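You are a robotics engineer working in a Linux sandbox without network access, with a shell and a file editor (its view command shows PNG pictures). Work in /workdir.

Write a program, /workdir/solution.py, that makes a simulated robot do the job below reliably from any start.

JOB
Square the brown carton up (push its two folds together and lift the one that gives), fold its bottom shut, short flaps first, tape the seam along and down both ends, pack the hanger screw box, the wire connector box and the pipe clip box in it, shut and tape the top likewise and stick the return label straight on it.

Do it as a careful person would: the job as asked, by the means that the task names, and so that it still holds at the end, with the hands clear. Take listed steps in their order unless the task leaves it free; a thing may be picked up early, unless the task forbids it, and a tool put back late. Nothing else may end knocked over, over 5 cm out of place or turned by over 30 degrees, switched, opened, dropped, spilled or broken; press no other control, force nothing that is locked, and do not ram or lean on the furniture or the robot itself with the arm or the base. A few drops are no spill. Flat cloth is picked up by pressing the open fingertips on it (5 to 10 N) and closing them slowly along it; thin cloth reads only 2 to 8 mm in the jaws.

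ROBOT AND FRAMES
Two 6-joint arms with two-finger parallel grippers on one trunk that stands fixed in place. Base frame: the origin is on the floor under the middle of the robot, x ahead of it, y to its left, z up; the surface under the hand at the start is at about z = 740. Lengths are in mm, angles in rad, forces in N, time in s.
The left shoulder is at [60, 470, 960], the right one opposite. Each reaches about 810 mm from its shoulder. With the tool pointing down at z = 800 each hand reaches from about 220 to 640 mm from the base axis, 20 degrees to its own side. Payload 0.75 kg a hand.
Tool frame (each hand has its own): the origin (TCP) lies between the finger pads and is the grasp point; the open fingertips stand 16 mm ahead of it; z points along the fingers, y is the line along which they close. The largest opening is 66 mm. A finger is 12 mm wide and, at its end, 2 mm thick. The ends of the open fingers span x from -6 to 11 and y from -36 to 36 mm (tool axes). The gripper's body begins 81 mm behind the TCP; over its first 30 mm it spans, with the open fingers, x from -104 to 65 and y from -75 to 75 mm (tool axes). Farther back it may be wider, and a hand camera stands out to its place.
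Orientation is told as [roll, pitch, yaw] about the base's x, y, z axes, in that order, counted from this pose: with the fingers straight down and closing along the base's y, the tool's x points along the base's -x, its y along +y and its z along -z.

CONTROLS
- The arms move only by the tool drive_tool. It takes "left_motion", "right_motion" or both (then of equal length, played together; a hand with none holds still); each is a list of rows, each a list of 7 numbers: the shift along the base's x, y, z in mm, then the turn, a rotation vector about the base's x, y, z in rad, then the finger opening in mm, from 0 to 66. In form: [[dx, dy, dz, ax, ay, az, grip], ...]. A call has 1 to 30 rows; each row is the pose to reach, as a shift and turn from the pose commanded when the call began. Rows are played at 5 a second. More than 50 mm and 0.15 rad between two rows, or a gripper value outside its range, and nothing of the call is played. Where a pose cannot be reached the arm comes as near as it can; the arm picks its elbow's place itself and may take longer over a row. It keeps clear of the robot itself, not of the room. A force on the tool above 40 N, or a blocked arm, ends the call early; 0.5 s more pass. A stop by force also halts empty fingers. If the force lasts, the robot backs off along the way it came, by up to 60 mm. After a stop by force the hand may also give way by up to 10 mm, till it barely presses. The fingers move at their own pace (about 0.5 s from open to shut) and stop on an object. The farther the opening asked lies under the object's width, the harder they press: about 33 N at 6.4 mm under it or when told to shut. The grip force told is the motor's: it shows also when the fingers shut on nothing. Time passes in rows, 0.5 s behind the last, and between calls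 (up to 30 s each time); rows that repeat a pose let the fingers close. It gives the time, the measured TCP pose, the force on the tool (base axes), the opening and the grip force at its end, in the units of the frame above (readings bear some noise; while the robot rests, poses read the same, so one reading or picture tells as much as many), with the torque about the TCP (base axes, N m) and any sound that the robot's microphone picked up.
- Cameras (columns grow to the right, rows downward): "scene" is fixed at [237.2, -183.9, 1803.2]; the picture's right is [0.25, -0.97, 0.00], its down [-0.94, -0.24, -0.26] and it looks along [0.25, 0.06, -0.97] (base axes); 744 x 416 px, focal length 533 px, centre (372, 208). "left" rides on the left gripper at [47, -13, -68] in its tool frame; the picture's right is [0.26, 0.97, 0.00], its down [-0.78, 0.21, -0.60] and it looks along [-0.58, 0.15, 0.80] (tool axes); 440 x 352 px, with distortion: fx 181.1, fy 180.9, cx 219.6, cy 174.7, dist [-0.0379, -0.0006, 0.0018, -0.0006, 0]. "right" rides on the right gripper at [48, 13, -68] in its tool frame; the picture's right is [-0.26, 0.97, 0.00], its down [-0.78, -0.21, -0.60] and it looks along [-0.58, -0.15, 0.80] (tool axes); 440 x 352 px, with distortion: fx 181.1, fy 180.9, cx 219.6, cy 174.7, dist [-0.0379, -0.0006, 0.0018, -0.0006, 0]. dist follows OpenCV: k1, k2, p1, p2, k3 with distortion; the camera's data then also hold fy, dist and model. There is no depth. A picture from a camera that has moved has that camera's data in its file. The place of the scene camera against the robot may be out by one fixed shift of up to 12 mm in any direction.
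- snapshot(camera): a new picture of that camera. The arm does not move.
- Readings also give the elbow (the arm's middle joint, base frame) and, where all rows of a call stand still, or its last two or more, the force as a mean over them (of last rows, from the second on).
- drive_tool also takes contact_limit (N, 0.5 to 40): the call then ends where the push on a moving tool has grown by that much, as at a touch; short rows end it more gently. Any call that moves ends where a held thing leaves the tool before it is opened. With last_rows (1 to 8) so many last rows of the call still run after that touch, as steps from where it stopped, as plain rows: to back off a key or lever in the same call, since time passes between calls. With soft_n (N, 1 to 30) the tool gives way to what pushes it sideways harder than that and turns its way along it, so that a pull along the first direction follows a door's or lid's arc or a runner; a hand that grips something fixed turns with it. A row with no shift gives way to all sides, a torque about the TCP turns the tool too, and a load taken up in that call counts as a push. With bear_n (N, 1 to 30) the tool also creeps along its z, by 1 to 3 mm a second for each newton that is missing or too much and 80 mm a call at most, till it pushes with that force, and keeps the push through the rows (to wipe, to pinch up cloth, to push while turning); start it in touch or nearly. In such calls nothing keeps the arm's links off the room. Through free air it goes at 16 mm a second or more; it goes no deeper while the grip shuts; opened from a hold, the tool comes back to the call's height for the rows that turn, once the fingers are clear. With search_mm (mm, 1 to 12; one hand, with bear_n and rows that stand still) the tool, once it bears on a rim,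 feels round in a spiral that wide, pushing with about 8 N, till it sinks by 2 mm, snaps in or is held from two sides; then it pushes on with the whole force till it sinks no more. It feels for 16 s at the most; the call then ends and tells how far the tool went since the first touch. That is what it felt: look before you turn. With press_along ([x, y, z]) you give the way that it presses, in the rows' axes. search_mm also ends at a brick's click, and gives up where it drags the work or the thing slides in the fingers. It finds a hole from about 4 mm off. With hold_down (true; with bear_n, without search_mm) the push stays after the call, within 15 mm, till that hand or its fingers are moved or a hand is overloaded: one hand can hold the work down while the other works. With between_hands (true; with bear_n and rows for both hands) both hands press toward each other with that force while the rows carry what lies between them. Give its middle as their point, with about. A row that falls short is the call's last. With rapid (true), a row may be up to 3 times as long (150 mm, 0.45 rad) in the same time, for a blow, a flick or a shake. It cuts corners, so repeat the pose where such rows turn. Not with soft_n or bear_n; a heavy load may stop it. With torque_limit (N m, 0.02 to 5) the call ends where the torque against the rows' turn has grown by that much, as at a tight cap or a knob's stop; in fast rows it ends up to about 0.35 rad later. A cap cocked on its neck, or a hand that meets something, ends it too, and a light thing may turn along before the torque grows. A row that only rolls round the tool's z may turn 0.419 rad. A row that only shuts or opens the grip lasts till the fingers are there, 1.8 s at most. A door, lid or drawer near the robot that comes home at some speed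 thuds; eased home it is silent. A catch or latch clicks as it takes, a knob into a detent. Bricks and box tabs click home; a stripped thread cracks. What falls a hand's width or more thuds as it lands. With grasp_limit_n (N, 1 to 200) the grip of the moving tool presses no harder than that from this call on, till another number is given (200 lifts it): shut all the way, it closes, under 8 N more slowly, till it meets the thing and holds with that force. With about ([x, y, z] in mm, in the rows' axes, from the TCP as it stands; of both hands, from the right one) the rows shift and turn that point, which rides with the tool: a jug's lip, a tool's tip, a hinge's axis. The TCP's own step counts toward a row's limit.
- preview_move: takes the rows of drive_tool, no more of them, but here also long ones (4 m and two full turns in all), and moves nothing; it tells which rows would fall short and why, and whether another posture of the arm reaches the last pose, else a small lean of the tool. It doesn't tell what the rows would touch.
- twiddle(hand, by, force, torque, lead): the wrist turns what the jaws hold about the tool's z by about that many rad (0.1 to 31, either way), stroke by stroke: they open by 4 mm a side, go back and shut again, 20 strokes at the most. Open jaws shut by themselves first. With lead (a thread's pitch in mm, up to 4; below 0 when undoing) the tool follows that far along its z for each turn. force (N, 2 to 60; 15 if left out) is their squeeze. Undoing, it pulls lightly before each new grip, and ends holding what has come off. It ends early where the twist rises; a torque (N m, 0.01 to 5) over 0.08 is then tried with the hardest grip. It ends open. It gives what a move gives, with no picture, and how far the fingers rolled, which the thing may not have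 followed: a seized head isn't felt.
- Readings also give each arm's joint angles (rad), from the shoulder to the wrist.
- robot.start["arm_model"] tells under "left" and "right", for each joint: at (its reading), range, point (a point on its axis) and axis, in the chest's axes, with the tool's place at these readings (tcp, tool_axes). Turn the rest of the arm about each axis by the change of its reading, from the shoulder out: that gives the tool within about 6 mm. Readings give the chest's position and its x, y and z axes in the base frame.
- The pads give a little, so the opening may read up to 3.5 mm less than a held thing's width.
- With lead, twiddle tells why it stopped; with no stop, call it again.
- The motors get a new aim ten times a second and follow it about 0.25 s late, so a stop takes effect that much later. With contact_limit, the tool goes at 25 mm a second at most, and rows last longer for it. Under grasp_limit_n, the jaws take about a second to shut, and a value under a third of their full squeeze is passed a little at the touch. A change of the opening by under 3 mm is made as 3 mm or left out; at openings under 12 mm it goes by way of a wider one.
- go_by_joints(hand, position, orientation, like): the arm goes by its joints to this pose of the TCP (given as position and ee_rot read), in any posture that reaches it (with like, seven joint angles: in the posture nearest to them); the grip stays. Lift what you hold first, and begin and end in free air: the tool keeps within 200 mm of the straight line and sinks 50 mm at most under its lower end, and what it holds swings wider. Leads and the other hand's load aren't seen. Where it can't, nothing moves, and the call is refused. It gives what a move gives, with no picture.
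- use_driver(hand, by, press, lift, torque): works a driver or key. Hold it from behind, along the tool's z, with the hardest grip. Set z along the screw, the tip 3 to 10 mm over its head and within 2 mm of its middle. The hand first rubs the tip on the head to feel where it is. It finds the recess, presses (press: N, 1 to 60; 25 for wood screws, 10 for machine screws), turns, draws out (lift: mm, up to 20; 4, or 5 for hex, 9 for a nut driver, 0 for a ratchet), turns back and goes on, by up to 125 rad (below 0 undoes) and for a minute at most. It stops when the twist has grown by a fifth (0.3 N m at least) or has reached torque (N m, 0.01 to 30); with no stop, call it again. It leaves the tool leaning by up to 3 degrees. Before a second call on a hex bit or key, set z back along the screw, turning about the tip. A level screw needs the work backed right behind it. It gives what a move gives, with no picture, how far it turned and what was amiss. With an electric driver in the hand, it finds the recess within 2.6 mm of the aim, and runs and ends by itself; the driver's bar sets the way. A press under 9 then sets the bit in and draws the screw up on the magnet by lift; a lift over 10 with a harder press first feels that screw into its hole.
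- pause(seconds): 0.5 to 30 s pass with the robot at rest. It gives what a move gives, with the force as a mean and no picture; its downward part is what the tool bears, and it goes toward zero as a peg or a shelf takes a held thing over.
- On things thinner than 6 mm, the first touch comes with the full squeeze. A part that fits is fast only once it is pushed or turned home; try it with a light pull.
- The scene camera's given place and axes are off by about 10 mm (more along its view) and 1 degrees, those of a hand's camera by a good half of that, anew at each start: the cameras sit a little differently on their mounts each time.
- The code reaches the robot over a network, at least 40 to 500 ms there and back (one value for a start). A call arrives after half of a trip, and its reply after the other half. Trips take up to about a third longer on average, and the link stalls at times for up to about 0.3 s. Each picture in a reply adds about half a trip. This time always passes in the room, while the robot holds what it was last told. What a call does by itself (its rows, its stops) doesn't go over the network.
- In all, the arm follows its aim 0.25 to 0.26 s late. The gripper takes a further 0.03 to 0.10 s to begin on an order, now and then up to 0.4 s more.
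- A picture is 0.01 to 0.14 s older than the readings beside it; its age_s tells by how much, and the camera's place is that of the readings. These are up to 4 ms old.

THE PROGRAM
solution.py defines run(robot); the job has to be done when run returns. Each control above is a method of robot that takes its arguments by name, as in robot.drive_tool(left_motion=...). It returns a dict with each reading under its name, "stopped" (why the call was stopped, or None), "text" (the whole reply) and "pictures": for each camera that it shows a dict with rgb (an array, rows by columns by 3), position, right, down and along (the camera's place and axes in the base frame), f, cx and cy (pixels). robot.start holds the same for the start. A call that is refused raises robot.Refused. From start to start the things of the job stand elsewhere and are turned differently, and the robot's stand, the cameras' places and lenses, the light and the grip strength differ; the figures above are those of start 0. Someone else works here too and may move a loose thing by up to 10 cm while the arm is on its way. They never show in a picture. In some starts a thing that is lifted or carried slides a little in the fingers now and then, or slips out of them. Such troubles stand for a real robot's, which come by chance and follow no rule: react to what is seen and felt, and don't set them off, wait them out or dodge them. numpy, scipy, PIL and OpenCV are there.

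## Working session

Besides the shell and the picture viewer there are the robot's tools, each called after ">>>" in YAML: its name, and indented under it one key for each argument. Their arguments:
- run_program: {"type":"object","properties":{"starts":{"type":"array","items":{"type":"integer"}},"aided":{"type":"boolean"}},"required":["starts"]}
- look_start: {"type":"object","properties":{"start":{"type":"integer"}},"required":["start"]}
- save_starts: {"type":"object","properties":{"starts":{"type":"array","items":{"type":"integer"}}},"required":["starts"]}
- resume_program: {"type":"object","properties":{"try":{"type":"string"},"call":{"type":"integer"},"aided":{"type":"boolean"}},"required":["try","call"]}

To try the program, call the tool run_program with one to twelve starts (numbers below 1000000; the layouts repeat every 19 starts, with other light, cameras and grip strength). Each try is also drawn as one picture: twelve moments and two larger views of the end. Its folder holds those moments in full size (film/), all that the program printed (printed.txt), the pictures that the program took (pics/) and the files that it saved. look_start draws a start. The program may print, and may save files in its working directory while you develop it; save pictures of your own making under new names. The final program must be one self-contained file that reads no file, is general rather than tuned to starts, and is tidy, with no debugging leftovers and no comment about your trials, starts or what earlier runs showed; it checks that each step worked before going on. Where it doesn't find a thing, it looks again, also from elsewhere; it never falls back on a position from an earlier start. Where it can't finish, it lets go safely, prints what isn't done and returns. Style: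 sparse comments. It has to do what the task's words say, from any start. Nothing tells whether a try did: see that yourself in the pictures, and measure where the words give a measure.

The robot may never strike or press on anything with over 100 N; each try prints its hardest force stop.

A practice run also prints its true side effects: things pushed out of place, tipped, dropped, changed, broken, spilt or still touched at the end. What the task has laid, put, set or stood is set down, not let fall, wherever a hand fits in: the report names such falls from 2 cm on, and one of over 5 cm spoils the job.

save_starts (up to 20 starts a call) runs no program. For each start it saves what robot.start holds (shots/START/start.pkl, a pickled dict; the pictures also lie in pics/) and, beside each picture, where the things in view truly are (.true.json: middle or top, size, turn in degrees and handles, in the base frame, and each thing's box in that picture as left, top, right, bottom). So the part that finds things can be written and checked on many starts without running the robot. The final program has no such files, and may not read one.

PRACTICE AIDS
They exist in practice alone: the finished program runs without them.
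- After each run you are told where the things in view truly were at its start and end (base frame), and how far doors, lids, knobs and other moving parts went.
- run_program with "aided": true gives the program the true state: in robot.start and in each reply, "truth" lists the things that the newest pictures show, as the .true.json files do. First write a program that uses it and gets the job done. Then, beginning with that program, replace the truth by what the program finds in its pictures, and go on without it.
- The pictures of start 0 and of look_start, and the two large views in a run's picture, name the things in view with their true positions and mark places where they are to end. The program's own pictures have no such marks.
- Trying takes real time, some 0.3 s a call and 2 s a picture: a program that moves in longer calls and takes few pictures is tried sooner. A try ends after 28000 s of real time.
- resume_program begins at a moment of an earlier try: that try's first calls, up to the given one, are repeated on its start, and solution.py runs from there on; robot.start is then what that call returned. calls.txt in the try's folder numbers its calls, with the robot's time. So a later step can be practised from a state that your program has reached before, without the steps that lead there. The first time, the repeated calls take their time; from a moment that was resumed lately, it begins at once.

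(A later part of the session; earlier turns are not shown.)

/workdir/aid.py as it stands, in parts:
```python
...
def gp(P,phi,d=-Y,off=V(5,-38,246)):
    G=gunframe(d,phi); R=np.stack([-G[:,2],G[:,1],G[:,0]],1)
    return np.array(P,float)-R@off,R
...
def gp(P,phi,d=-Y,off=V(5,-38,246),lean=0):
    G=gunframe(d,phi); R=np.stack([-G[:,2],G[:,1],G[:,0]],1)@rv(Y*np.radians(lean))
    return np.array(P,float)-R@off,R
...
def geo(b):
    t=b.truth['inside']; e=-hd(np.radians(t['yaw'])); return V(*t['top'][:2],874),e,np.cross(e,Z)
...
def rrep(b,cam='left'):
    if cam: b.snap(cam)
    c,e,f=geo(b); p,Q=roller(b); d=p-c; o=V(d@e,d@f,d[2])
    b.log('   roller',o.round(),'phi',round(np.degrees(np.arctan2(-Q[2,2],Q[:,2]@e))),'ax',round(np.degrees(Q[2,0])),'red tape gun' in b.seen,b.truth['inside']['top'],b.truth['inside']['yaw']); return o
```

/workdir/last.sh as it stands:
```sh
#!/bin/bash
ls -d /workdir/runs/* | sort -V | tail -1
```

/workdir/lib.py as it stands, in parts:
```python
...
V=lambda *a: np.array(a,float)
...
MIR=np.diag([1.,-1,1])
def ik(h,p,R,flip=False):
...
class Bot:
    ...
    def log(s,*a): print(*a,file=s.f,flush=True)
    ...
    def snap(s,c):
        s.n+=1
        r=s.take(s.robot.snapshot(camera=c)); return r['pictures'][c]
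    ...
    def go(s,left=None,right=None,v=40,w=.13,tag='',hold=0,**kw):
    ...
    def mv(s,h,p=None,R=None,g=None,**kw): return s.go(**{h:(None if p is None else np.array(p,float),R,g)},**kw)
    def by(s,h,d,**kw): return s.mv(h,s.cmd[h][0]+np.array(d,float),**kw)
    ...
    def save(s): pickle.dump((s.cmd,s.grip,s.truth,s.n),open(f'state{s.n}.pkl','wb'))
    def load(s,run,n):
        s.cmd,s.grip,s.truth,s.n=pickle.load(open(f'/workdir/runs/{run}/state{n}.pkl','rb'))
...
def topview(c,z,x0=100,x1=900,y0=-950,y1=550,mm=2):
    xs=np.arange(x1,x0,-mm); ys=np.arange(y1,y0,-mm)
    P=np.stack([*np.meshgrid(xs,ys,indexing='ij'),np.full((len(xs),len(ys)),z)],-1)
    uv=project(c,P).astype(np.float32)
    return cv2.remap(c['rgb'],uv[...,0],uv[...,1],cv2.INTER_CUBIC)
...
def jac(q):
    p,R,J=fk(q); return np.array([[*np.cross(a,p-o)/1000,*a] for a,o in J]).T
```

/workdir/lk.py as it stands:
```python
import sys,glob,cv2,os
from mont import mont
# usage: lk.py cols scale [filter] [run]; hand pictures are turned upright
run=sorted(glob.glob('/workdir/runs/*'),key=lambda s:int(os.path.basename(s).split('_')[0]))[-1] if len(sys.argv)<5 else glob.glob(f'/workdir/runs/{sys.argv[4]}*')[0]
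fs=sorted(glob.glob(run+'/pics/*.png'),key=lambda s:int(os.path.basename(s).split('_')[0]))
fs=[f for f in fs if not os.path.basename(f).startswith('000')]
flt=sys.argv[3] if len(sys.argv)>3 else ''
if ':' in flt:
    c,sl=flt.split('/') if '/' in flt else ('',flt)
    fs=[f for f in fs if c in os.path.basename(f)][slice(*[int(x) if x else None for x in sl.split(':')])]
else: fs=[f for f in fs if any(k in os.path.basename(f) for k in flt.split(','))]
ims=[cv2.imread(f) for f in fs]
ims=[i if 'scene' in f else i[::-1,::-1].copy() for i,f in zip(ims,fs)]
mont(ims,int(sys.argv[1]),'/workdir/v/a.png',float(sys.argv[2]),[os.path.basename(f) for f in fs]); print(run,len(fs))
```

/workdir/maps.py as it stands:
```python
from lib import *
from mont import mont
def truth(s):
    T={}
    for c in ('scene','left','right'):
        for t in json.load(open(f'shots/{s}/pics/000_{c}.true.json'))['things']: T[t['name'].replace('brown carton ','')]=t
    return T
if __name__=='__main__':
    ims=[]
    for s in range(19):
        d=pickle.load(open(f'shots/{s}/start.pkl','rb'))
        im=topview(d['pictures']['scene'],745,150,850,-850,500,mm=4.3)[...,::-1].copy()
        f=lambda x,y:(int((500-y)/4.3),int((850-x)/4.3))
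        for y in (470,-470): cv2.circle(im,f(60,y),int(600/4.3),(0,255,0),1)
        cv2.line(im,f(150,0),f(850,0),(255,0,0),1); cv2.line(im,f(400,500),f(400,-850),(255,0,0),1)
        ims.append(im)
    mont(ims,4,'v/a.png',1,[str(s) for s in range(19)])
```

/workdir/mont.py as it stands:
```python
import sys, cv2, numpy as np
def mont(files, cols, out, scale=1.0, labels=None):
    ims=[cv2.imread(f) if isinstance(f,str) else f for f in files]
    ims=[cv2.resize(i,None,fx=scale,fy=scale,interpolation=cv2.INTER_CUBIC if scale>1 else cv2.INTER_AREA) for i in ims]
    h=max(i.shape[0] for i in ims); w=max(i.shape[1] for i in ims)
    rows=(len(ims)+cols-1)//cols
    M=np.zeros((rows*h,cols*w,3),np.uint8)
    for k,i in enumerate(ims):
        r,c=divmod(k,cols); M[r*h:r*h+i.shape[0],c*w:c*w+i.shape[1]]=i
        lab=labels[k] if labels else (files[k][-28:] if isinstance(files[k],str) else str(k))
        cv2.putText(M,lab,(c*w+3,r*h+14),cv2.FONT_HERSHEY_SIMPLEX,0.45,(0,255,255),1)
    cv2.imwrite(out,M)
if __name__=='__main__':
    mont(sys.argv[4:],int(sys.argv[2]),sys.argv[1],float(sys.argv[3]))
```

>>> resume_program:
  try: "038_start5"
  call: 243
  aided: true

```text
start 5: the program ran to its end; ended at 441 s after 8 calls; force stops 0; side effects: rt gun is still touched; picture: runs/039_start5/film.png
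truly, at the start (base frame, mm): hanger screw box middle [398.0, 162.0, 760.0], turned 84.0 degrees; brown carton inside top [475.0, -165.0, 828.0], turned -90.0 degrees; wire connector box middle [503.0, 227.0, 760.0], turned -74.0 degrees; pipe clip box middle [512.0, 92.0, 758.0], turned 139.0 degrees; return label middle [620.0, 80.0, 815.0], turned -90.0 degrees; brown carton left bottom flap middle [430.0, -130.0, 749.0], turned to 0.0 degrees (shut 90.0, open 0.0); brown carton front bottom flap middle [426.0, -165.0, 742.0], turned to 0.0 degrees (shut 90.0, open 0.0); brown carton left wall middle [520.0, -130.0, 749.0], turned to 2.0 degrees (shut 90.0, open 0.0); brown carton back bottom flap middle [426.0, -335.0, 752.0], turned to 0.0 degrees (shut 90.0, open 0.0); brown carton back wall middle [520.0, -335.0, 752.0], turned to 178.0 degrees (shut 90.0, open 0.0); brown carton left top flap middle [610.0, -130.0, 749.0], turned to 0.0 degrees (shut 90.0, open 0.0); brown carton front top flap middle [614.0, -165.0, 742.0], turned to 0.0 degrees (shut 90.0, open 0.0); label feeder middle [646.0, 80.0, 777.0], turned -90.0 degrees; brown carton back top flap middle [614.0, -335.0, 752.0], turned to 0.0 degrees (shut 90.0, open 0.0)
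truly, at the end (base frame, mm): brown carton middle [311.0, -72.0, 872.0], turned -95.0 degrees; hanger screw box middle [400.0, 419.0, 760.0], turned 0.0 degrees; brown carton inside top [397.0, -80.0, 919.0], turned -95.0 degrees; wire connector box middle [527.0, 419.0, 760.0], turned 0.0 degrees; pipe clip box middle [638.0, 399.0, 758.0], turned 179.0 degrees; return label middle [620.0, 80.0, 815.0], turned -90.0 degrees; brown carton right bottom flap middle [390.0, -162.0, 920.0], turned to 91.7 degrees (shut 90.0, open 0.0); brown carton right wall middle [386.0, -204.0, 874.0], turned to 87.7 degrees (shut 90.0, open 0.0); red tape gun middle [305.0, -331.0, 964.0], turned 81.0 degrees; brown carton front bottom flap middle [353.0, -76.0, 924.0], turned to 90.3 degrees (shut 90.0, open 0.0); brown carton back bottom flap middle [439.0, -91.0, 926.0], turned to 90.3 degrees (shut 90.0, open 0.0); brown carton back wall middle [484.0, -95.0, 877.0], turned to 92.3 degrees (shut 90.0, open 0.0); brown carton left bottom flap middle [402.0, -5.0, 919.0], turned to 92.8 degrees (shut 90.0, open 0.0); brown carton front top flap middle [313.0, -71.0, 778.0], turned to -1.3 degrees (shut 90.0, open 0.0); brown carton left wall middle [409.0, 38.0, 875.0], turned to 87.7 degrees (shut 90.0, open 0.0)
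truly, parts that move: brown carton left bottom flap turns from 90 (shut) to 0 (open) degrees: 0 at the start, 0 to 92.8 on the way, 92.8 at the end; brown carton front bottom flap turns from 90 (shut) to 0 (open) degrees: 0 at the start, 0 to 90.3 on the way, 90.3 at the end; brown carton left wall turns from 90 (shut) to 0 (open) degrees: 2 at the start, 2 to 87.7 on the way, 87.7 at the end; brown carton back bottom flap turns from 90 (shut) to 0 (open) degrees: 0 at the start, 0 to 90.3 on the way, 90.3 at the end; brown carton back wall turns from 90 (shut) to 0 (open) degrees: 178 at the start, 92.3 to 178 on the way, 92.3 at the end; brown carton left top flap turns from 90 (shut) to 0 (open) degrees: 0 at the start, 0 to 0 on the way, 0 at the end; brown carton front top flap turns from 90 (shut) to 0 (open) degrees: 0 at the start, -1.3 to 0 on the way, -1.3 at the end; brown carton back top flap turns from 90 (shut) to 0 (open) degrees: 0 at the start, 0 to 0.9 on the way, 0.9 at the end
```

```bash
cd /workdir; cat $(./last.sh)/log.txt | cut -c1-250; python3 lk.py 3 1.2 left,right
```

```text
#244  L p [298 -81 957] e [ 0.08 -0.76 -0.37] lag [ 0 -7 42] F [ 1 -2 -6] g 66.0 0
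-9
#245  L p [ 331 -195  957] e [-0.01 -0.74 -0.97] lag [0 0 0] F [-4 14 -1] g 66.0 0
   !!  {'left hand out of reach, approached as far as the arm can': 'row 6 (row 6: the arm is stretched; short by 7.0 mm and 0.035 rad)'}
#247  R p [ 450 -481 1037] e [ 0.94  0.01 -0.13] lag [3 3 6] F [-10   4  -5] g 22.8 33
#249  R p [ 278 -454 1045] e [ 0.95 -0.   -0.14] lag [-4  2 -2] F [ 8 -4 -4] g 22.8 33
/workdir/runs/039_start5 4
```

View /workdir/v/a.png

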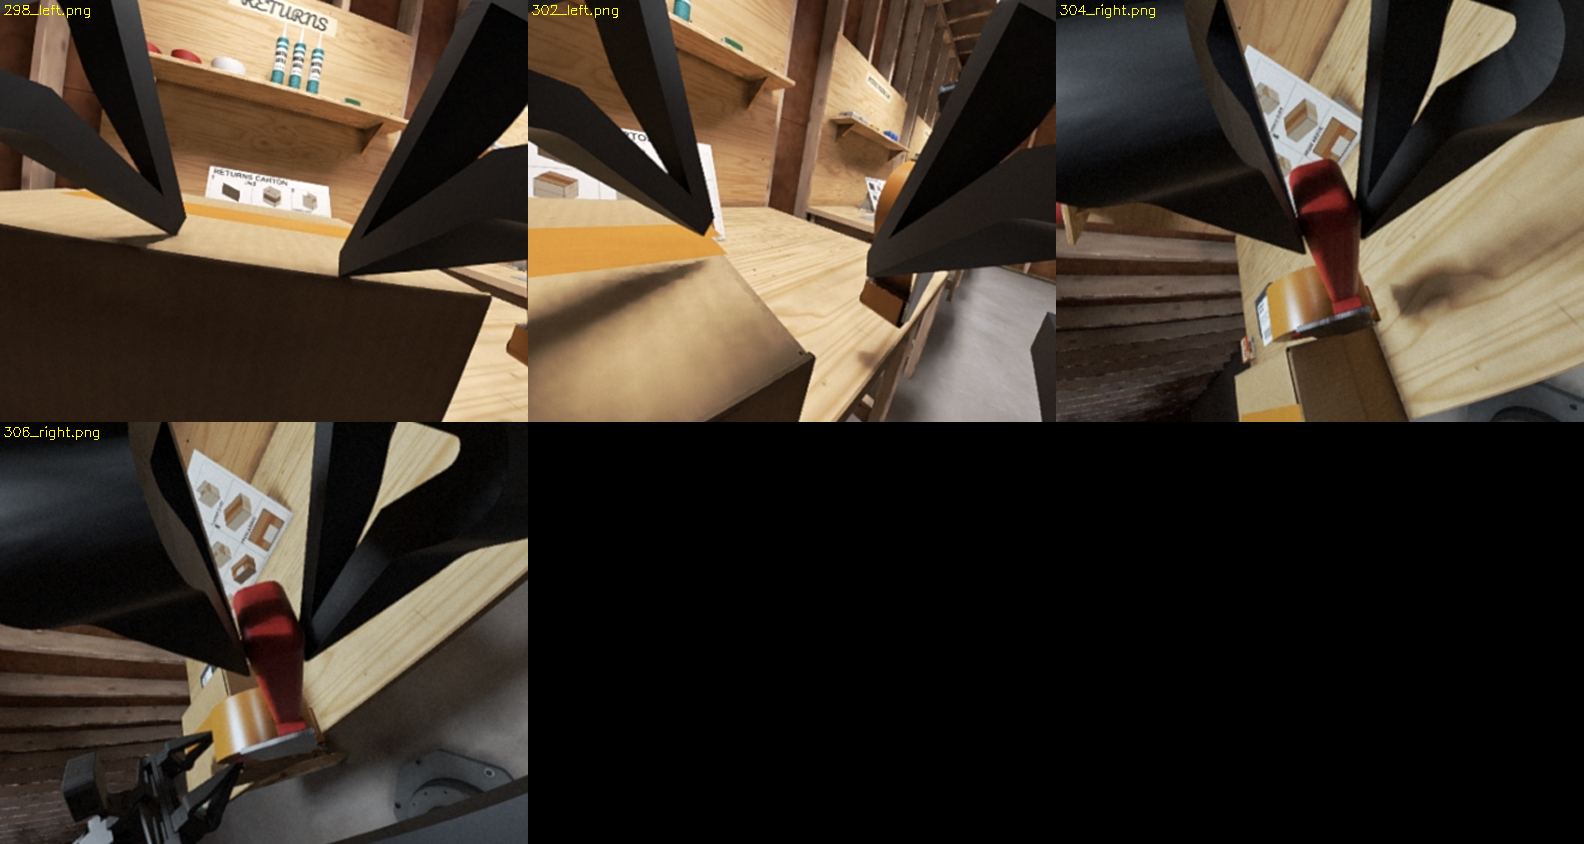

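```bash
cd /workdir; cat > exp.py <<'E'
from aid import *
def run(robot):
    b=Bot(robot); b.load('038_start5',227); h='right'
    c,e,f=geo(b); o=rrep(b,None)
    def to(s,z,n=4,step=15):
        nonlocal o
        for i in range(n):
            d=V(s,0,z)-o
            if np.abs(d).max()<4: break
            d=d*min(1,step/np.abs(d).max()); b.by(h,e*d[0]+f*d[1]*.5+Z*d[2],v=4); o=rrep(b,None)
    to(-150,70,6); to(-150,25,5); to(-130,25,3); b.save()
    b.snap('scene'); to(-128,50,3); b.snap('scene'); to(-128,-5,6); b.snap('scene'); b.save()
    to(-260,-5,10)
    p,R=gp(c-e*190+f*90+Z*0,35,-e,V(3,-35,245)); b.mv(h,p,R,v=25,w=.08); b.snap(h); b.snap('scene')
E
```

```text
(no output)
```

>>> resume_program:
  try: "038_start5"
  call: 227
  aided: true

```text
start 5: the program ran to its end; ended at 461 s after 37 calls; force stops 0; side effects: rt carton is still touched; rt carton front bottom is still touched; rt gun is still touched; picture: runs/040_start5/film.png
truly, at the start (base frame, mm): hanger screw box middle [398.0, 162.0, 760.0], turned 84.0 degrees; brown carton inside top [475.0, -165.0, 828.0], turned -90.0 degrees; wire connector box middle [503.0, 227.0, 760.0], turned -74.0 degrees; pipe clip box middle [512.0, 92.0, 758.0], turned 139.0 degrees; return label middle [620.0, 80.0, 815.0], turned -90.0 degrees; brown carton left bottom flap middle [430.0, -130.0, 749.0], turned to 0.0 degrees (shut 90.0, open 0.0); brown carton front bottom flap middle [426.0, -165.0, 742.0], turned to 0.0 degrees (shut 90.0, open 0.0); brown carton left wall middle [520.0, -130.0, 749.0], turned to 2.0 degrees (shut 90.0, open 0.0); brown carton back bottom flap middle [426.0, -335.0, 752.0], turned to 0.0 degrees (shut 90.0, open 0.0); brown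 carton back wall middle [520.0, -335.0, 752.0], turned to 178.0 degrees (shut 90.0, open 0.0); brown carton left top flap middle [610.0, -130.0, 749.0], turned to 0.0 degrees (shut 90.0, open 0.0); brown carton front top flap middle [614.0, -165.0, 742.0], turned to 0.0 degrees (shut 90.0, open 0.0); label feeder middle [646.0, 80.0, 777.0], turned -90.0 degrees; brown carton back top flap middle [614.0, -335.0, 752.0], turned to 0.0 degrees (shut 90.0, open 0.0)
truly, at the end (base frame, mm): brown carton middle [319.0, 7.0, 856.0], turned -89.0 degrees; hanger screw box middle [400.0, 419.0, 760.0], turned 0.0 degrees; brown carton inside top [400.0, 8.0, 911.0], turned -89.0 degrees; wire connector box middle [527.0, 419.0, 760.0], turned 0.0 degrees; pipe clip box middle [638.0, 399.0, 758.0], turned 179.0 degrees; return label middle [620.0, 80.0, 815.0], turned -90.0 degrees; brown carton right bottom flap middle [403.0, -74.0, 911.0], turned to 91.6 degrees (shut 90.0, open 0.0); brown carton front bottom flap middle [356.0, 7.0, 911.0], turned to 90.3 degrees (shut 90.0, open 0.0); brown carton right wall middle [409.0, -116.0, 865.0], turned to 87.8 degrees (shut 90.0, open 0.0); red tape gun middle [443.0, -371.0, 977.0], turned 84.0 degrees; brown carton back bottom flap middle [443.0, 2.0, 922.0], turned to 90.3 degrees (shut 90.0, open 0.0); brown carton right top flap middle [418.0, -142.0, 785.0], turned to -39.1 degrees (shut 90.0, open 0.0); brown carton front top flap middle [326.0, 9.0, 763.0], turned to -7.3 degrees (shut 90.0, open 0.0); brown carton left bottom flap middle [397.0, 84.0, 912.0], turned to 92.6 degrees (shut 90.0, open 0.0); brown carton back wall middle [492.0, 4.0, 877.0], turned to 92.2 degrees (shut 90.0, open 0.0); brown carton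 left wall middle [403.0, 127.0, 869.0], turned to 87.8 degrees (shut 90.0, open 0.0)
truly, parts that move: brown carton left bottom flap turns from 90 (shut) to 0 (open) degrees: 0 at the start, 0 to 92.8 on the way, 92.6 at the end; brown carton front bottom flap turns from 90 (shut) to 0 (open) degrees: 0 at the start, 0 to 90.3 on the way, 90.3 at the end; brown carton left wall turns from 90 (shut) to 0 (open) degrees: 2 at the start, 2 to 87.8 on the way, 87.8 at the end; brown carton back bottom flap turns from 90 (shut) to 0 (open) degrees: 0 at the start, 0 to 90.3 on the way, 90.3 at the end; brown carton back wall turns from 90 (shut) to 0 (open) degrees: 178 at the start, 92.2 to 178 on the way, 92.2 at the end; brown carton left top flap turns from 90 (shut) to 0 (open) degrees: 0 at the start, 0 to 0 on the way, 0 at the end; brown carton front top flap turns from 90 (shut) to 0 (open) degrees: 0 at the start, -7.3 to 0 on the way, -7.3 at the end; brown carton back top flap turns from 90 (shut) to 0 (open) degrees: 0 at the start, 0 to 0 on the way, 0 at the end
```

```bash
cd /workdir; cat $(./last.sh)/log.txt | cut -c1-250 | sed 's/True.*//' | paste -sd' ' | sed 's/#/\n#/g; s/  */ /g'; python3 lk.py 2 1 -3:
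```

```text
 roller [-103. -0. 67.] phi 37 ax -2 
#228 R p [ 335 -399 1124] e [ 0.75 -0.03 -0.13] lag [ 3 -4 1] F [0 2 5] g 24.6 33 !! {'heard': 'rip'} roller [-118. -1. 67.] phi 37 ax -2 
#229 R p [ 332 -423 1116] e [ 0.7 -0.01 -0.15] lag [ 5 5 11] F [-2 3 -5] g 23.0 33 !! {'heard': 'snap'} roller [-212. -0. 5.] phi 56 ax -1 
#230 R p [ 334 -411 1126] e [ 0.7 0. -0.15] lag [ 5 6 16] F [ -4 2 -10] g 22.8 33 roller [-201. -1. 14.] phi 57 ax -1 
#231 R p [ 336 -397 1141] e [ 0.7 0. -0.15] lag [ 5 6 15] F [ -6 2 -11] g 22.8 33 roller [-186. -2. 29.] phi 56 ax 0 
#232 R p [ 338 -384 1156] e [ 0.69 -0. -0.15] lag [ 5 6 15] F [ -7 2 -11] g 22.8 33 roller [-175. -2. 44.] phi 57 ax 0 
#233 R p [ 342 -370 1172] e [ 0.7 -0. -0.15] lag [ 3 6 15] F [ -7 1 -13] g 22.8 33 roller [-162. 3. 58.] phi 57 ax -1 
#234 R p [ 344 -364 1160] e [ 0.7 -0. -0.15] lag [ 2 6 11] F [ 4 -2 2] g 22.8 33 roller [-153. 4. 48.] phi 56 ax -1 
#235 R p [ 345 -362 1142] e [ 0.7 0.01 -0.15] lag [ 0 6 14] F [10 -2 2] g 22.8 33 roller [-151. 0. 29.] phi 56 ax 0 
#236 R p [ 344 -361 1138] e [ 0.7 0.01 -0.14] lag [ 1 5 14] F [11 -2 2] g 22.8 33 roller [-151. -2. 25.] phi 57 ax 0 
#237 R p [ 345 -348 1136] e [ 0.69 0.01 -0.15] lag [ 3 8 16] F [ 0 -3 -4] g 22.8 33 roller [-143. -2. 24.] phi 57 ax 0 
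#238 R p [ 346 -337 1136] e [ 0.69 0.01 -0.16] lag [ 4 10 17] F [-7 -4 -9] g 22.8 32 roller [-144. -3. 21.] phi 58 ax 0 
#239 R p [ 349 -326 1139] e [ 0.68 0.01 -0.16] lag [ 5 12 18] F [ -9 -6 -10] g 22.8 33 roller [-143. -5. 23.] phi 58 ax 0 
#241 R p [ 354 -318 1154] e [ 0.68 -0. -0.16] lag [ 2 12 18] F [ -9 -4 -13] g 23.0 32 roller [-141. -4. 36.] phi 59 ax -1 
#242 R p [ 358 -305 1166] e [ 0.68 -0. -0.16] lag [ 2 12 20] F [ -9 -6 -11] g 23.0 32 roller [-139. -7. 49.] phi 58 ax 0 
#243 R p [ 364 -297 1166] e [ 0.67 0. -0.16] lag [ 2 14 21] F [-10 -8 -11] g 23.2 34 !! {'heard': 'rip'} roller [-138. -8. 47.] phi 59 ax 0 
#245 R p [ 369 -297 1156] e [ 0.67 -0.01 -0.17] lag [-2 16 15] F [ 1 -7 1] g 23.2 33 !! {'heard': 'rip'} roller [-140. 1. 38.] phi 59 ax -1 
#246 R p [ 369 -295 1153] e [ 0.69 -0.04 -0.18] lag [-1 19 4] F [ -2 -12 16] g 23.6 33 !! {'heard': 'snap'} roller [-139. 1. 36.] phi 59 ax -2 
#247 R p [ 373 -296 1148] e [ 0.7 -0.08 -0.18] lag [-5 24 -7] F [ 2 -16 27] g 23.8 33 roller [-139. 3. 35.] phi 58 ax -2 
#248 R p [ 371 -283 1129] e [ 0.71 -0.05 -0.17] lag [-3 15 -2] F [ 2 -11 20] g 22.6 33 !! {'heard': 'rip, snap'} roller [-139. 1. 28.] phi 55 ax -2 
#249 R p [ 372 -279 1115] e [ 0.72 -0.05 -0.18] lag [-3 16 -3] F [ 0 -11 18] g 21.8 33 !! {'heard': 'rip, snap, rip, snap'} roller [-140. -1. 22.] phi 51 ax -1 
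#250 R p [ 366 -263 1085] e [ 0.69 -0.02 -0.14] lag [ 4 7 11] F [ 0 -3 2] g 21.8 33 roller [-143. -20. -11.] phi 53 ax 1 
#252 R p [ 367 -275 1081] e [ 0.69 -0.01 -0.14] lag [ 2 3 17] F [ 7 4 -1] g 21.8 33 roller [-154. -22. -16.] phi 53 ax 1 
#253 R p [ 367 -290 1080] e [ 0.69 0. -0.14] lag [ 1 3 19] F [11 4 -2] g 21.8 33 roller [-168. -25. -16.] phi 53 ax 2 
#254 R p [ 368 -306 1081] e [ 0.69 0. -0.14] lag [ 0 4 20] F [11 3 -2] g 21.8 33 roller [-184. -22. -15.] phi 53 ax 2 
#255 R p [ 366 -322 1083] e [ 0.69 0. -0.14] lag [ 2 5 20] F [ 9 2 -4] g 21.8 33 roller [-199. -24. -13.] phi 53 ax 2 
#256 R p [ 366 -336 1084] e [ 0.69 0.01 -0.14] lag [ 3 4 21] F [ 5 1 -7] g 21.8 33 roller [-214. -28. -12.] phi 53 ax 3 
#257 R p [ 366 -352 1086] e [ 0.69 0.01 -0.14] lag [ 6 5 21] F [ -2 2 -10] g 21.8 33 roller [-227. -26. -8.] phi 52 ax 2 
#258 R p [ 368 -368 1092] e [ 0.69 -0. -0.14] lag [ 7 5 16] F [ -9 2 -10] g 21.8 34 roller [-243. -22. -2.] phi 52 ax 2 
#259 R p [ 374 -380 1091] e [ 0.69 -0. -0.14] lag [ 7 4 15] F [-9 1 -9] g 21.8 33 roller [-254. -17. -2.] phi 52 ax 2 
#260 R p [ 381 -386 1087] e [ 0.69 0. -0.14] lag [ 7 4 16] F [-8 3 -9] g 21.8 33 roller [-260. -8. -6.] phi 52 ax 1 
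#261 R p [ 385 -386 1089] e [ 0.69 -0. -0.14] lag [ 7 4 15] F [-9 2 -9] g 21.8 33 roller [-260. -6. -4.] phi 52 ax 2 
#262 R p [ 425 -478 1028] e [ 0.98 0. -0.14] lag [ 7 3 16] F [-9 5 -6] g 21.8 33
/workdir/runs/040_start5 3
```

View /workdir/v/a.png

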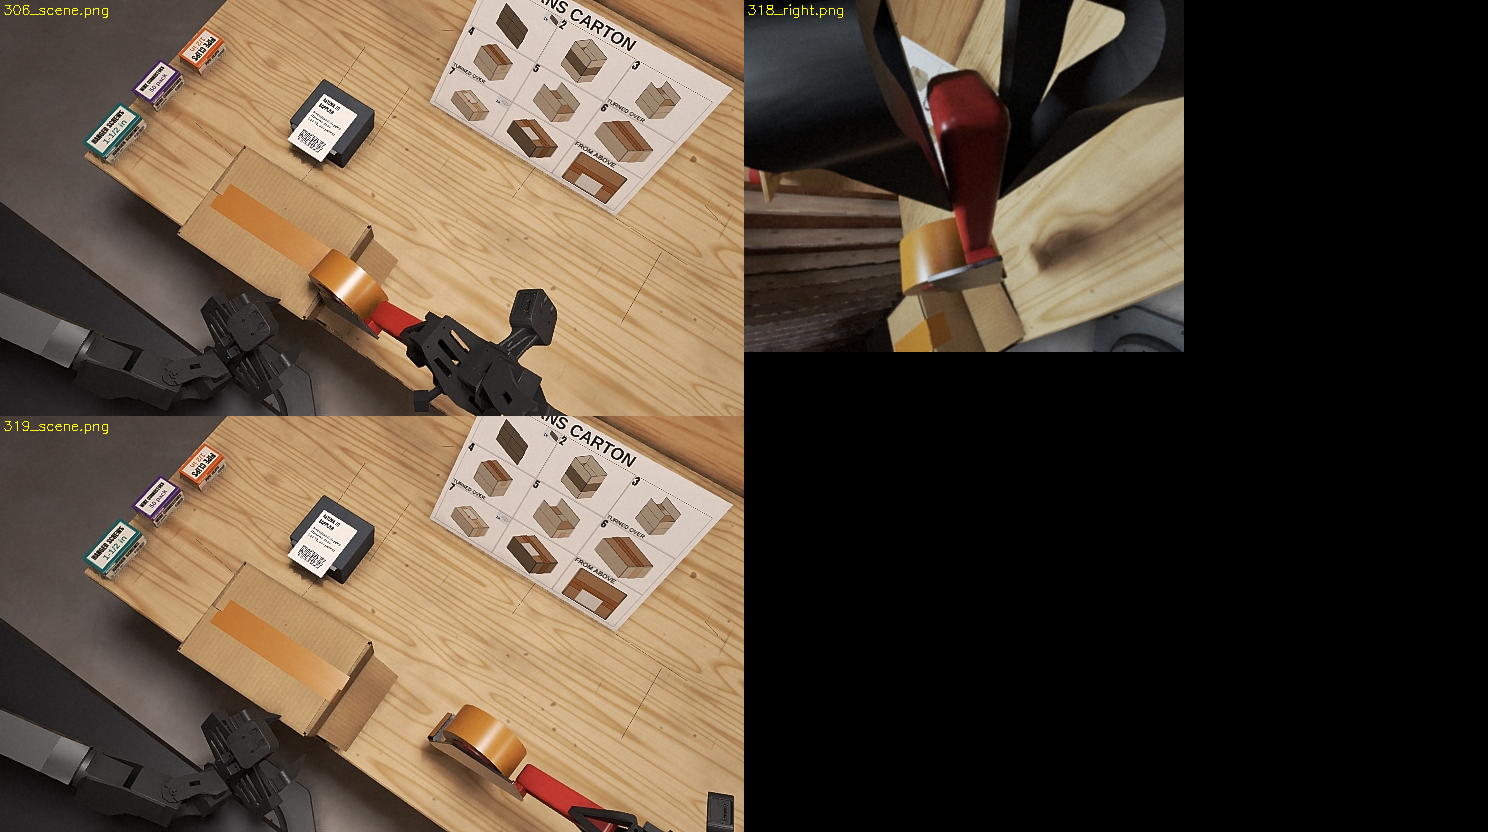

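```bash
cd /workdir; cat > fitc.py <<'E'
from lib import *
import glob
D=[]
for f in glob.glob('runs/03[2-9]*/rec.pkl')+glob.glob('runs/04*/rec.pkl'):
    last={}
    for n,h,bad,cmd,pose,q,F,T in pickle.load(open(f,'rb')):
        qc=ik(h,*cmd); qm=ik(h,*pose)
        if qc is None or qm is None: continue
        if h=='left': F=MIR@F; T=-MIR@T
        tau=jac(qm).T@np.r_[F,T]
        if h in last and last[h][0]==f: D.append((qc-qm-last[h][1],tau-last[h][2],bad))
        last[h]=(f,qc-qm,tau)
E=np.array([d[0] for d in D if not d[2]]); T=np.array([d[1] for d in D if not d[2]])
for j in range(6):
    k=np.sum(E[:,j]*T[:,j])/np.sum(E[:,j]**2); print(j,round(k,1),round(np.corrcoef(E[:,j],T[:,j])[0,1],2),T[:,j].std().round(2))
E
python3 fitc.py
cat > exp.py <<'E'
from aid import *
def run(robot):
    b=Bot(robot); b.load('032_start5',149); h='right'
    c,e,f=geo(b); off=V(5,-30,247); top=c+Z*70
    G=lambda s,z,phi:gp(top+e*s+Z*z,phi,-e,off)
    heard=lambda:b.r.get('heard','')
    b.go(right=[G(-130,70,40),G(-20,25,40)],v=25,w=.08); o=rrep(b)
    b.by(h,-f*o[1]); o=rrep(b,None)
    for i in range(12):
        b.by(h,-Z*5-f*o[1]*.5); s=heard(); o=rrep(b,None)
        if s: break
    c,e,f=geo(b); p0=b.pose(h)[0]; s0=o[0]; b.save()
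    def to(s,z,g=.8):
        nonlocal o
        t=p0+e*(s-s0)+Z*z; d=t-b.pose(h)[0]
        b.by(h,e*(d@e)+Z*d[2]*g-f*o[1]*.5,v=5); r=heard(); o=rrep(b,None); return r
    for s in np.linspace(s0,-120,6)[1:]: to(s,-7)
    b.save()
    for s,z in ((-130,-7),(-138,-9),(-142,-15),(-140,-23),(-134,-30),(-130,-38),(-128,-48),(-128,-58),(-128,-68),(-128,-78),(-128,-88)): to(s,z,1)
    b.snap('scene'); b.save()
    for s in range(-145,-240,-15):
        if 'snap' in to(s,-88): break
    p,R=gp(c-e*190+f*90+Z*0,35,-e,V(3,-35,245)); b.mv(h,p,R,v=25,w=.08); b.snap(h); b.snap('scene'); b.save()
E
cat > lg.sh <<'E'
#!/bin/bash
cat $(./last.sh)/log.txt | cut -c1-250 | sed 's/True//' | paste -sd' ' | sed 's/#/\n#/g; s/  */ /g; s/\.0\b//g'
E
chmod +x lg.sh
```

```text
0 -33.5 -0.52 0.92
1 -131.5 -0.51 2.03
2 -210.9 -0.87 3.03
3 -65.0 -0.84 0.9
4 -22.5 -0.08 1.75
5 -4.5 -0.66 0.08
```

>>> resume_program:
  try: "032_start5"
  call: 149
  aided: true

```text
start 5: the program ran to its end; ended at 354 s after 33 calls; force stops 0; side effects: rt carton back bottom is still touched; rt carton front bottom is still touched; rt gun is still touched; picture: runs/041_start5/film.png
truly, at the start (base frame, mm): hanger screw box middle [398.0, 162.0, 760.0], turned 84.0 degrees; brown carton inside top [475.0, -165.0, 828.0], turned -90.0 degrees; wire connector box middle [503.0, 227.0, 760.0], turned -74.0 degrees; pipe clip box middle [512.0, 92.0, 758.0], turned 139.0 degrees; return label middle [620.0, 80.0, 815.0], turned -90.0 degrees; brown carton left bottom flap middle [430.0, -130.0, 749.0], turned to 0.0 degrees (shut 90.0, open 0.0); brown carton front bottom flap middle [426.0, -165.0, 742.0], turned to 0.0 degrees (shut 90.0, open 0.0); brown carton left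 wall middle [520.0, -130.0, 749.0], turned to 2.0 degrees (shut 90.0, open 0.0); brown carton back bottom flap middle [426.0, -335.0, 752.0], turned to 0.0 degrees (shut 90.0, open 0.0); brown carton back wall middle [520.0, -335.0, 752.0], turned to 178.0 degrees (shut 90.0, open 0.0); brown carton left top flap middle [610.0, -130.0, 749.0], turned to 0.0 degrees (shut 90.0, open 0.0); brown carton front top flap middle [614.0, -165.0, 742.0], turned to 0.0 degrees (shut 90.0, open 0.0); label feeder middle [646.0, 80.0, 777.0], turned -90.0 degrees; brown carton back top flap middle [614.0, -335.0, 752.0], turned to 0.0 degrees (shut 90.0, open 0.0)
truly, at the end (base frame, mm): brown carton middle [309.0, -64.0, 872.0], turned -103.0 degrees; hanger screw box middle [400.0, 419.0, 760.0], turned 0.0 degrees; brown carton inside top [392.0, -83.0, 919.0], turned -103.0 degrees; wire connector box middle [527.0, 419.0, 760.0], turned 0.0 degrees; pipe clip box middle [638.0, 399.0, 758.0], turned 179.0 degrees; return label middle [620.0, 80.0, 815.0], turned -90.0 degrees; brown carton left bottom flap middle [408.0, -9.0, 919.0], turned to 92.8 degrees (shut 90.0, open 0.0); brown carton front bottom flap middle [350.0, -73.0, 923.0], turned to 90.3 degrees (shut 90.0, open 0.0); brown carton back bottom flap middle [433.0, -99.0, 926.0], turned to 90.3 degrees (shut 90.0, open 0.0); brown carton back wall middle [477.0, -109.0, 876.0], turned to 92.3 degrees (shut 90.0, open 0.0); red tape gun middle [410.0, -371.0, 978.0], turned 80.0 degrees; brown carton right bottom flap middle [375.0, -163.0, 920.0], turned to 91.7 degrees (shut 90.0, open 0.0); brown carton front top flap middle [306.0, -63.0, 778.0], turned to -7.5 degrees (shut 90.0, open 0.0); brown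 carton right wall middle [366.0, -205.0, 874.0], turned to 87.7 degrees (shut 90.0, open 0.0); brown carton right top flap middle [368.0, -204.0, 784.0], turned to 1.3 degrees (shut 90.0, open 0.0); label feeder middle [646.0, 80.0, 777.0], turned -90.0 degrees
truly, parts that move: brown carton left bottom flap turns from 90 (shut) to 0 (open) degrees: 0 at the start, 0 to 92.9 on the way, 92.8 at the end; brown carton front bottom flap turns from 90 (shut) to 0 (open) degrees: 0 at the start, 0 to 90.3 on the way, 90.3 at the end; brown carton left wall turns from 90 (shut) to 0 (open) degrees: 2 at the start, 2 to 2 on the way, 2 at the end; brown carton back bottom flap turns from 90 (shut) to 0 (open) degrees: 0 at the start, 0 to 90.3 on the way, 90.3 at the end; brown carton back wall turns from 90 (shut) to 0 (open) degrees: 178 at the start, 92.3 to 178 on the way, 92.3 at the end; brown carton left top flap turns from 90 (shut) to 0 (open) degrees: 0 at the start, 0 to 0 on the way, 0 at the end; brown carton front top flap turns from 90 (shut) to 0 (open) degrees: 0 at the start, -7.5 to 0 on the way, -7.5 at the end; brown carton back top flap turns from 90 (shut) to 0 (open) degrees: 0 at the start, 0 to 0.5 on the way, 0.5 at the end
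```

```bash
cd /workdir; ./lg.sh; python3 lk.py 2 1 -3:
```

```text
#150 R p [ 344 -266 1144] e [ 0.85 0.01 -0.26] lag [0 1 7] F [ 1 -1 2] g 21.6 32 roller [-32. -5. 77.] phi 43 ax 2 [389, -79, 923] -105 
#152 R p [ 347 -267 1140] e [ 0.85 0.01 -0.26] lag [ 1 1 10] F [-5 1 -6] g 21.6 32 roller [-31. -2. 76.] phi 42 ax 3 [389, -79, 923] -105 
#153 R p [ 348 -267 1140] e [ 0.85 0.01 -0.26] lag [1 0 6] F [2 1 2] g 21.6 32 roller [-30. -1. 76.] phi 42 ax 3 [389, -79, 923] -105 
#154 R p [ 349 -267 1137] e [ 0.86 0.01 -0.26] lag [1 0 4] F [1 0 3] g 21.6 32 roller [-26. 0. 74.] phi 42 ax 2 [388, -81, 922] -105 
#155 R p [ 350 -266 1132] e [ 0.86 0.01 -0.26] lag [0 0 4] F [4 0 5] g 21.6 33 !! {'heard': 'rip'} roller [-21. 1. 70.] phi 41 ax 2 [389, -84, 919] -104 
#156 R p [ 348 -283 1126] e [ 0.87 0.01 -0.26] lag [-3 -3 4] F [9 3 3] g 21.6 33 !! {'heard': 'rip'} roller [-31. 0. 71.] phi 39 ax 3 [389, -84, 919] -104 
#157 R p [ 342 -306 1125] e [ 0.87 0.01 -0.26] lag [-3 -2 4] F [8 2 3] g 21.6 33 !! {'heard': 'rip'} roller [-53. 0. 70.] phi 39 ax 3 [389, -84, 919] -104 
#158 R p [ 337 -325 1124] e [ 0.87 0.01 -0.26] lag [-3 -1 5] F [9 2 3] g 21.6 32 !! {'heard': 'rip'} roller [-74. -0. 70.] phi 39 ax 3 [389, -84, 919] -104 
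#159 R p [ 332 -343 1124] e [ 0.87 0.01 -0.26] lag [-3 -1 5] F [9 2 3] g 21.6 32 !! {'heard': 'rip'} roller [-93. 0. 70.] phi 39 ax 3 [389, -84, 919] -104 
#160 R p [ 328 -363 1124] e [ 0.86 0.02 -0.26] lag [-3 0 6] F [8 0 1] g 21.6 32 roller [-111. 0. 71.] phi 39 ax 3 [389, -84, 919] -104 
#161 R p [ 325 -373 1124] e [ 0.86 0.02 -0.26] lag [-2 0 7] F [ 6 0 -2] g 21.6 32 roller [-122. -3. 71.] phi 39 ax 4 [389, -84, 919] -104 
#162 R p [ 324 -382 1124] e [ 0.86 0.02 -0.27] lag [-2 2 6] F [ 6 -1 -1] g 21.6 33 roller [-133. 1. 68.] phi 40 ax 3 [389, -84, 919] -104 
#163 R p [ 322 -385 1116] e [ 0.86 0.02 -0.26] lag [-1 3 6] F [ 6 -3 0] g 21.6 33 roller [-141. -1. 57.] phi 41 ax 3 [389, -84, 919] -104 
#164 R p [ 323 -384 1110] e [ 0.85 0.02 -0.27] lag [0 5 5] F [ 4 -4 2] g 21.6 32 roller [-141. -1. 49.] phi 41 ax 3 [389, -84, 919] -104 
#165 R p [ 325 -376 1101] e [ 0.85 0.02 -0.27] lag [0 5 6] F [ 2 -2 1] g 22 33 roller [-142. 1. 32.] phi 44 ax 3 [389, -84, 919] -104 
#166 R p [ 325 -372 1094] e [ 0.85 0.01 -0.27] lag [0 5 6] F [ 2 -3 0] g 22.4 33 roller [-141. 1. 23.] phi 45 ax 3 [389, -84, 919] -104 
#167 R p [ 324 -370 1083] e [ 0.85 0.01 -0.27] lag [2 5 7] F [ 2 -3 1] g 22.4 33 roller [-141. -0. 11.] phi 46 ax 3 [389, -84, 919] -104 
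#168 R p [ 324 -370 1074] e [ 0.84 0.01 -0.27] lag [1 5 7] F [ 0 -3 1] g 22.4 33 roller [-141. -1. 2.] phi 46 ax 3 [389, -84, 919] -104 
#169 R p [ 325 -370 1064] e [ 0.84 0.01 -0.27] lag [2 6 7] F [ 0 -3 2] g 22.4 33 roller [-142. 1. -9.] phi 46 ax 3 [389, -84, 919] -104 
#170 R p [ 326 -371 1055] e [ 0.84 0.01 -0.27] lag [1 7 6] F [ 0 -5 3] g 22.4 33 roller [-143. 5. -19.] phi 46 ax 2 [389, -84, 919] -104 
#171 R p [ 324 -371 1044] e [ 0.84 0.01 -0.28] lag [1 8 6] F [ 1 -6 3] g 22.6 33 !! {'heard': 'snap'} roller [-148. 3. -32.] phi 47 ax 2 [392, -83, 919] -103 
#173 R p [ 318 -379 1044] e [ 0.85 0.01 -0.26] lag [0 1 6] F [ 4 0 -1] g 22.6 33 roller [-153. -3. -30.] phi 46 ax 2 [392, -83, 919] -103 
#174 R p [ 313 -399 1044] e [ 0.86 0.01 -0.26] lag [2 0 6] F [-2 4 -3] g 22.6 33 roller [-172. -4. -28.] phi 46 ax 2 [392, -83, 919] -103 
#175 R p [ 309 -414 1041] e [ 0.86 0.02 -0.26] lag [ 5 -1 8] F [-6 4 -8] g 22.6 33 roller [-187. -6. -29.] phi 46 ax 2 [392, -83, 919] -103 
#176 R p [ 309 -430 1044] e [ 0.86 0.02 -0.26] lag [4 0 7] F [-6 5 -8] g 22.6 33 roller [-202. -2. -26.] phi 46 ax 2 [392, -83, 919] -103 
#177 R p [ 307 -445 1043] e [ 0.86 0.02 -0.26] lag [3 0 8] F [-6 4 -8] g 22.6 33 roller [-217. 0. -28.] phi 46 ax 2 [392, -83, 919] -103 
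#178 R p [ 303 -458 1045] e [ 0.86 0.02 -0.26] lag [ 3 -1 7] F [-4 6 -8] g 22.6 33 roller [-231. -1. -25.] phi 46 ax 2 [392, -83, 919] -103 
#179 R p [ 299 -474 1045] e [ 0.87 0.02 -0.27] lag [ 3 -1 6] F [-5 7 -8] g 22.6 33 roller [-244. -1. -23.] phi 45 ax 2 [392, -83, 919] -103 
#180 R p [ 384 -465 1035] e [ 0.94 0.03 -0.24] lag [ 5 -1 8] F [-8 3 -5] g 22.6 33
/workdir/runs/041_start5 3
```

View /workdir/v/a.png

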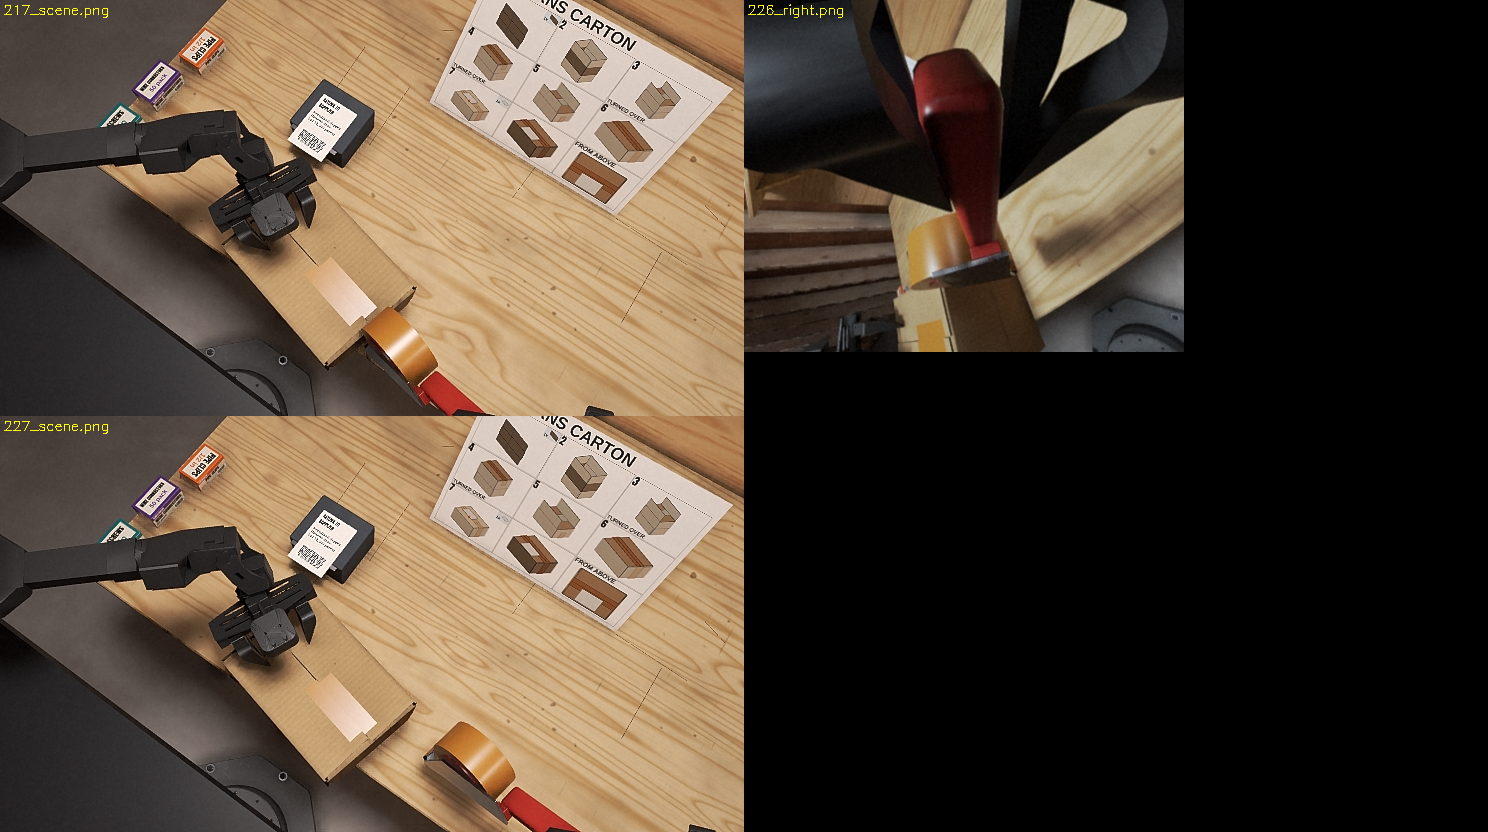

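```bash
cd /workdir; python3 - <<'E'
from maps import *
ims=[]
for s in range(19):
    T=truth(s); d=pickle.load(open(f'shots/{s}/start.pkl','rb'))
    im=topview(d['pictures']['scene'],740,100,500,-900,600,mm=2).astype(float)
    w=(im[...,0]-im[...,2])/(im.sum(2)+30); ok=im.sum(2)>0
    wood=(w>.07)&(im[...,0]>110)
    fr=wood[:,150:600].sum(1)/np.maximum(ok[:,150:600].sum(1),1)
    rows=np.where(fr>.3)[0]; edge=500-2*rows.max()
    im2=topview(d['pictures']['scene'],740,edge+30,800,-900,700,mm=2).astype(float)
    w=(im2[...,0]-im2[...,2])/(im2.sum(2)+30); wood=(w>.07)&(im2[...,0]>110)
    cols=np.where(wood.mean(0)>.25)[0]
    F=T['label feeder']; g=T.get('red tape gun'); I=T['inside']; L=T['return label']
    print(s,'edge',edge,'left',700-2*cols.min(),'F',F['centre'][:2],F['yaw'],'L',L['centre'][:2],'in',I['top'][:2],I['yaw'],'gun',g and (g['centre'][:2],g['yaw']),'cam',d['pictures']['scene']['position'].round(),round(d['pictures']['scene']['f']))
E
```

```text
0 edge 298 left 336 F [655.0, -78.0] -107.0 L [630.0, -71.0] in [468.0, -283.0] -90.0 gun None cam [ 237. -184. 1803.] 533
1 edge 280 left 438 F [640.0, 95.0] -76.0 L [615.0, 89.0] in [413.0, -145.0] -105.0 gun None cam [ 358.  206. 1729.] 375
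2 edge 234 left 452 F [603.0, 35.0] -126.0 L [582.0, 50.0] in [402.0, -208.0] -95.0 gun None cam [ 178.    0. 1761.] 399
3 edge 282 left 328 F [641.0, -63.0] -94.0 L [615.0, -61.0] in [516.0, -328.0] -84.0 gun None cam [ 349.  286. 2129.] 535Traceback (most recent call last):
  File "<stdin>", line 13, in <module>
KeyError: 'label feeder'
```

```bash
cd /workdir; python3 - <<'E'
from maps import *
for s in range(4,19):
    T=truth(s); d=pickle.load(open(f'shots/{s}/start.pkl','rb'))
    im=topview(d['pictures']['scene'],740,100,500,-900,600,mm=2).astype(float)
    w=(im[...,0]-im[...,2])/(im.sum(2)+30); ok=im.sum(2)>0
    wood=(w>.07)&(im[...,0]>110)
    fr=wood[:,150:600].sum(1)/np.maximum(ok[:,150:600].sum(1),1)
    rows=np.where(fr>.3)[0]; edge=500-2*rows.max()
    im2=topview(d['pictures']['scene'],740,edge+30,800,-900,700,mm=2).astype(float)
    w=(im2[...,0]-im2[...,2])/(im2.sum(2)+30); wood=(w>.07)&(im2[...,0]>110)
    cols=np.where(wood.mean(0)>.25)[0]
    g=T.get('red tape gun'); I=T['inside']; L=T['return label']
    print(s,'edge',edge,'left',700-2*cols.min(),'L',L['centre'][:2],L['yaw'],'in',I['top'][:2],I['yaw'],'gun',g and (g['centre'][:2],g['yaw']),'cam',d['pictures']['scene']['position'].round(),round(d['pictures']['scene']['f']))
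E
```

```text
4 edge 270 left 242 L [587.0, -34.0] -81.0 in [408.0, -372.0] -93.0 gun None cam [ 333.  373. 1912.] 559
5 edge 300 left 496 L [620.0, 80.0] -90.0 in [475.0, -165.0] -90.0 gun None cam [ 261. -235. 1775.] 563
6 edge 188 left 302 L [526.0, -130.0] -62.0 in [336.0, -309.0] -82.0 gun ([439.0, -675.0], 13.0) cam [ 230. -154. 1768.] 348
7 edge 220 left 248 L [558.0, -148.0] -107.0 in [448.0, -401.0] -72.0 gun None cam [ 237. -310. 1825.] 543
8 edge 330 left 370 L [531.0, -9.0] -96.0 in [405.0, -318.0] -79.0 gun ([527.0, -723.0], 23.0) cam [ 173.   11. 1821.] 343
9 edge 290 left 404 L [559.0, 75.0] -88.0 in [416.0, -232.0] -86.0 gun None cam [ 184.  -48. 1728.] 408
10 edge 280 left 330 L [576.0, 27.0] -110.0 in [511.0, -248.0] -95.0 gun ([512.0, -641.0], 27.0) cam [ 376.  145. 1804.] 356
11 edge 342 left 428 L [652.0, 81.0] -107.0 in [407.0, -211.0] -83.0 gun ([541.0, -622.0], -9.0) cam [ 403.  -29. 1826.] 372
12 edge 304 left 344 L [570.0, -20.0] -90.0 in [493.0, -273.0] -103.0 gun ([494.0, -696.0], 10.0) cam [ 249. -230. 1776.] 556
13 edge 302 left 388 L [605.0, 19.0] -66.0 in [406.0, -242.0] -85.0 gun None cam [ 180.   26. 2141.] 505
14 edge 276 left 388 L [509.0, -2.0] -59.0 in [406.0, -251.0] -104.0 gun None cam [ 367.   -5. 1805.] 340
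15 edge 274 left 338 L [641.0, -62.0] -112.0 in [377.0, -272.0] -66.0 gun ([545.0, -638.0], 27.0) cam [ 266. -169. 1795.] 410
16 edge 214 left 326 L [520.0, -20.0] -90.0 in [375.0, -265.0] -90.0 gun None cam [ 100. -307. 1760.] 542
17 edge 284 left 340 L [570.0, -20.0] -90.0 in [467.0, -273.0] -81.0 gun None cam [ 316. -232. 1806.] 376
18 edge 318 left 464 L [620.0, 80.0] -90.0 in [475.0, -165.0] -90.0 gun None cam [ 393. -232. 1788.] 508
```

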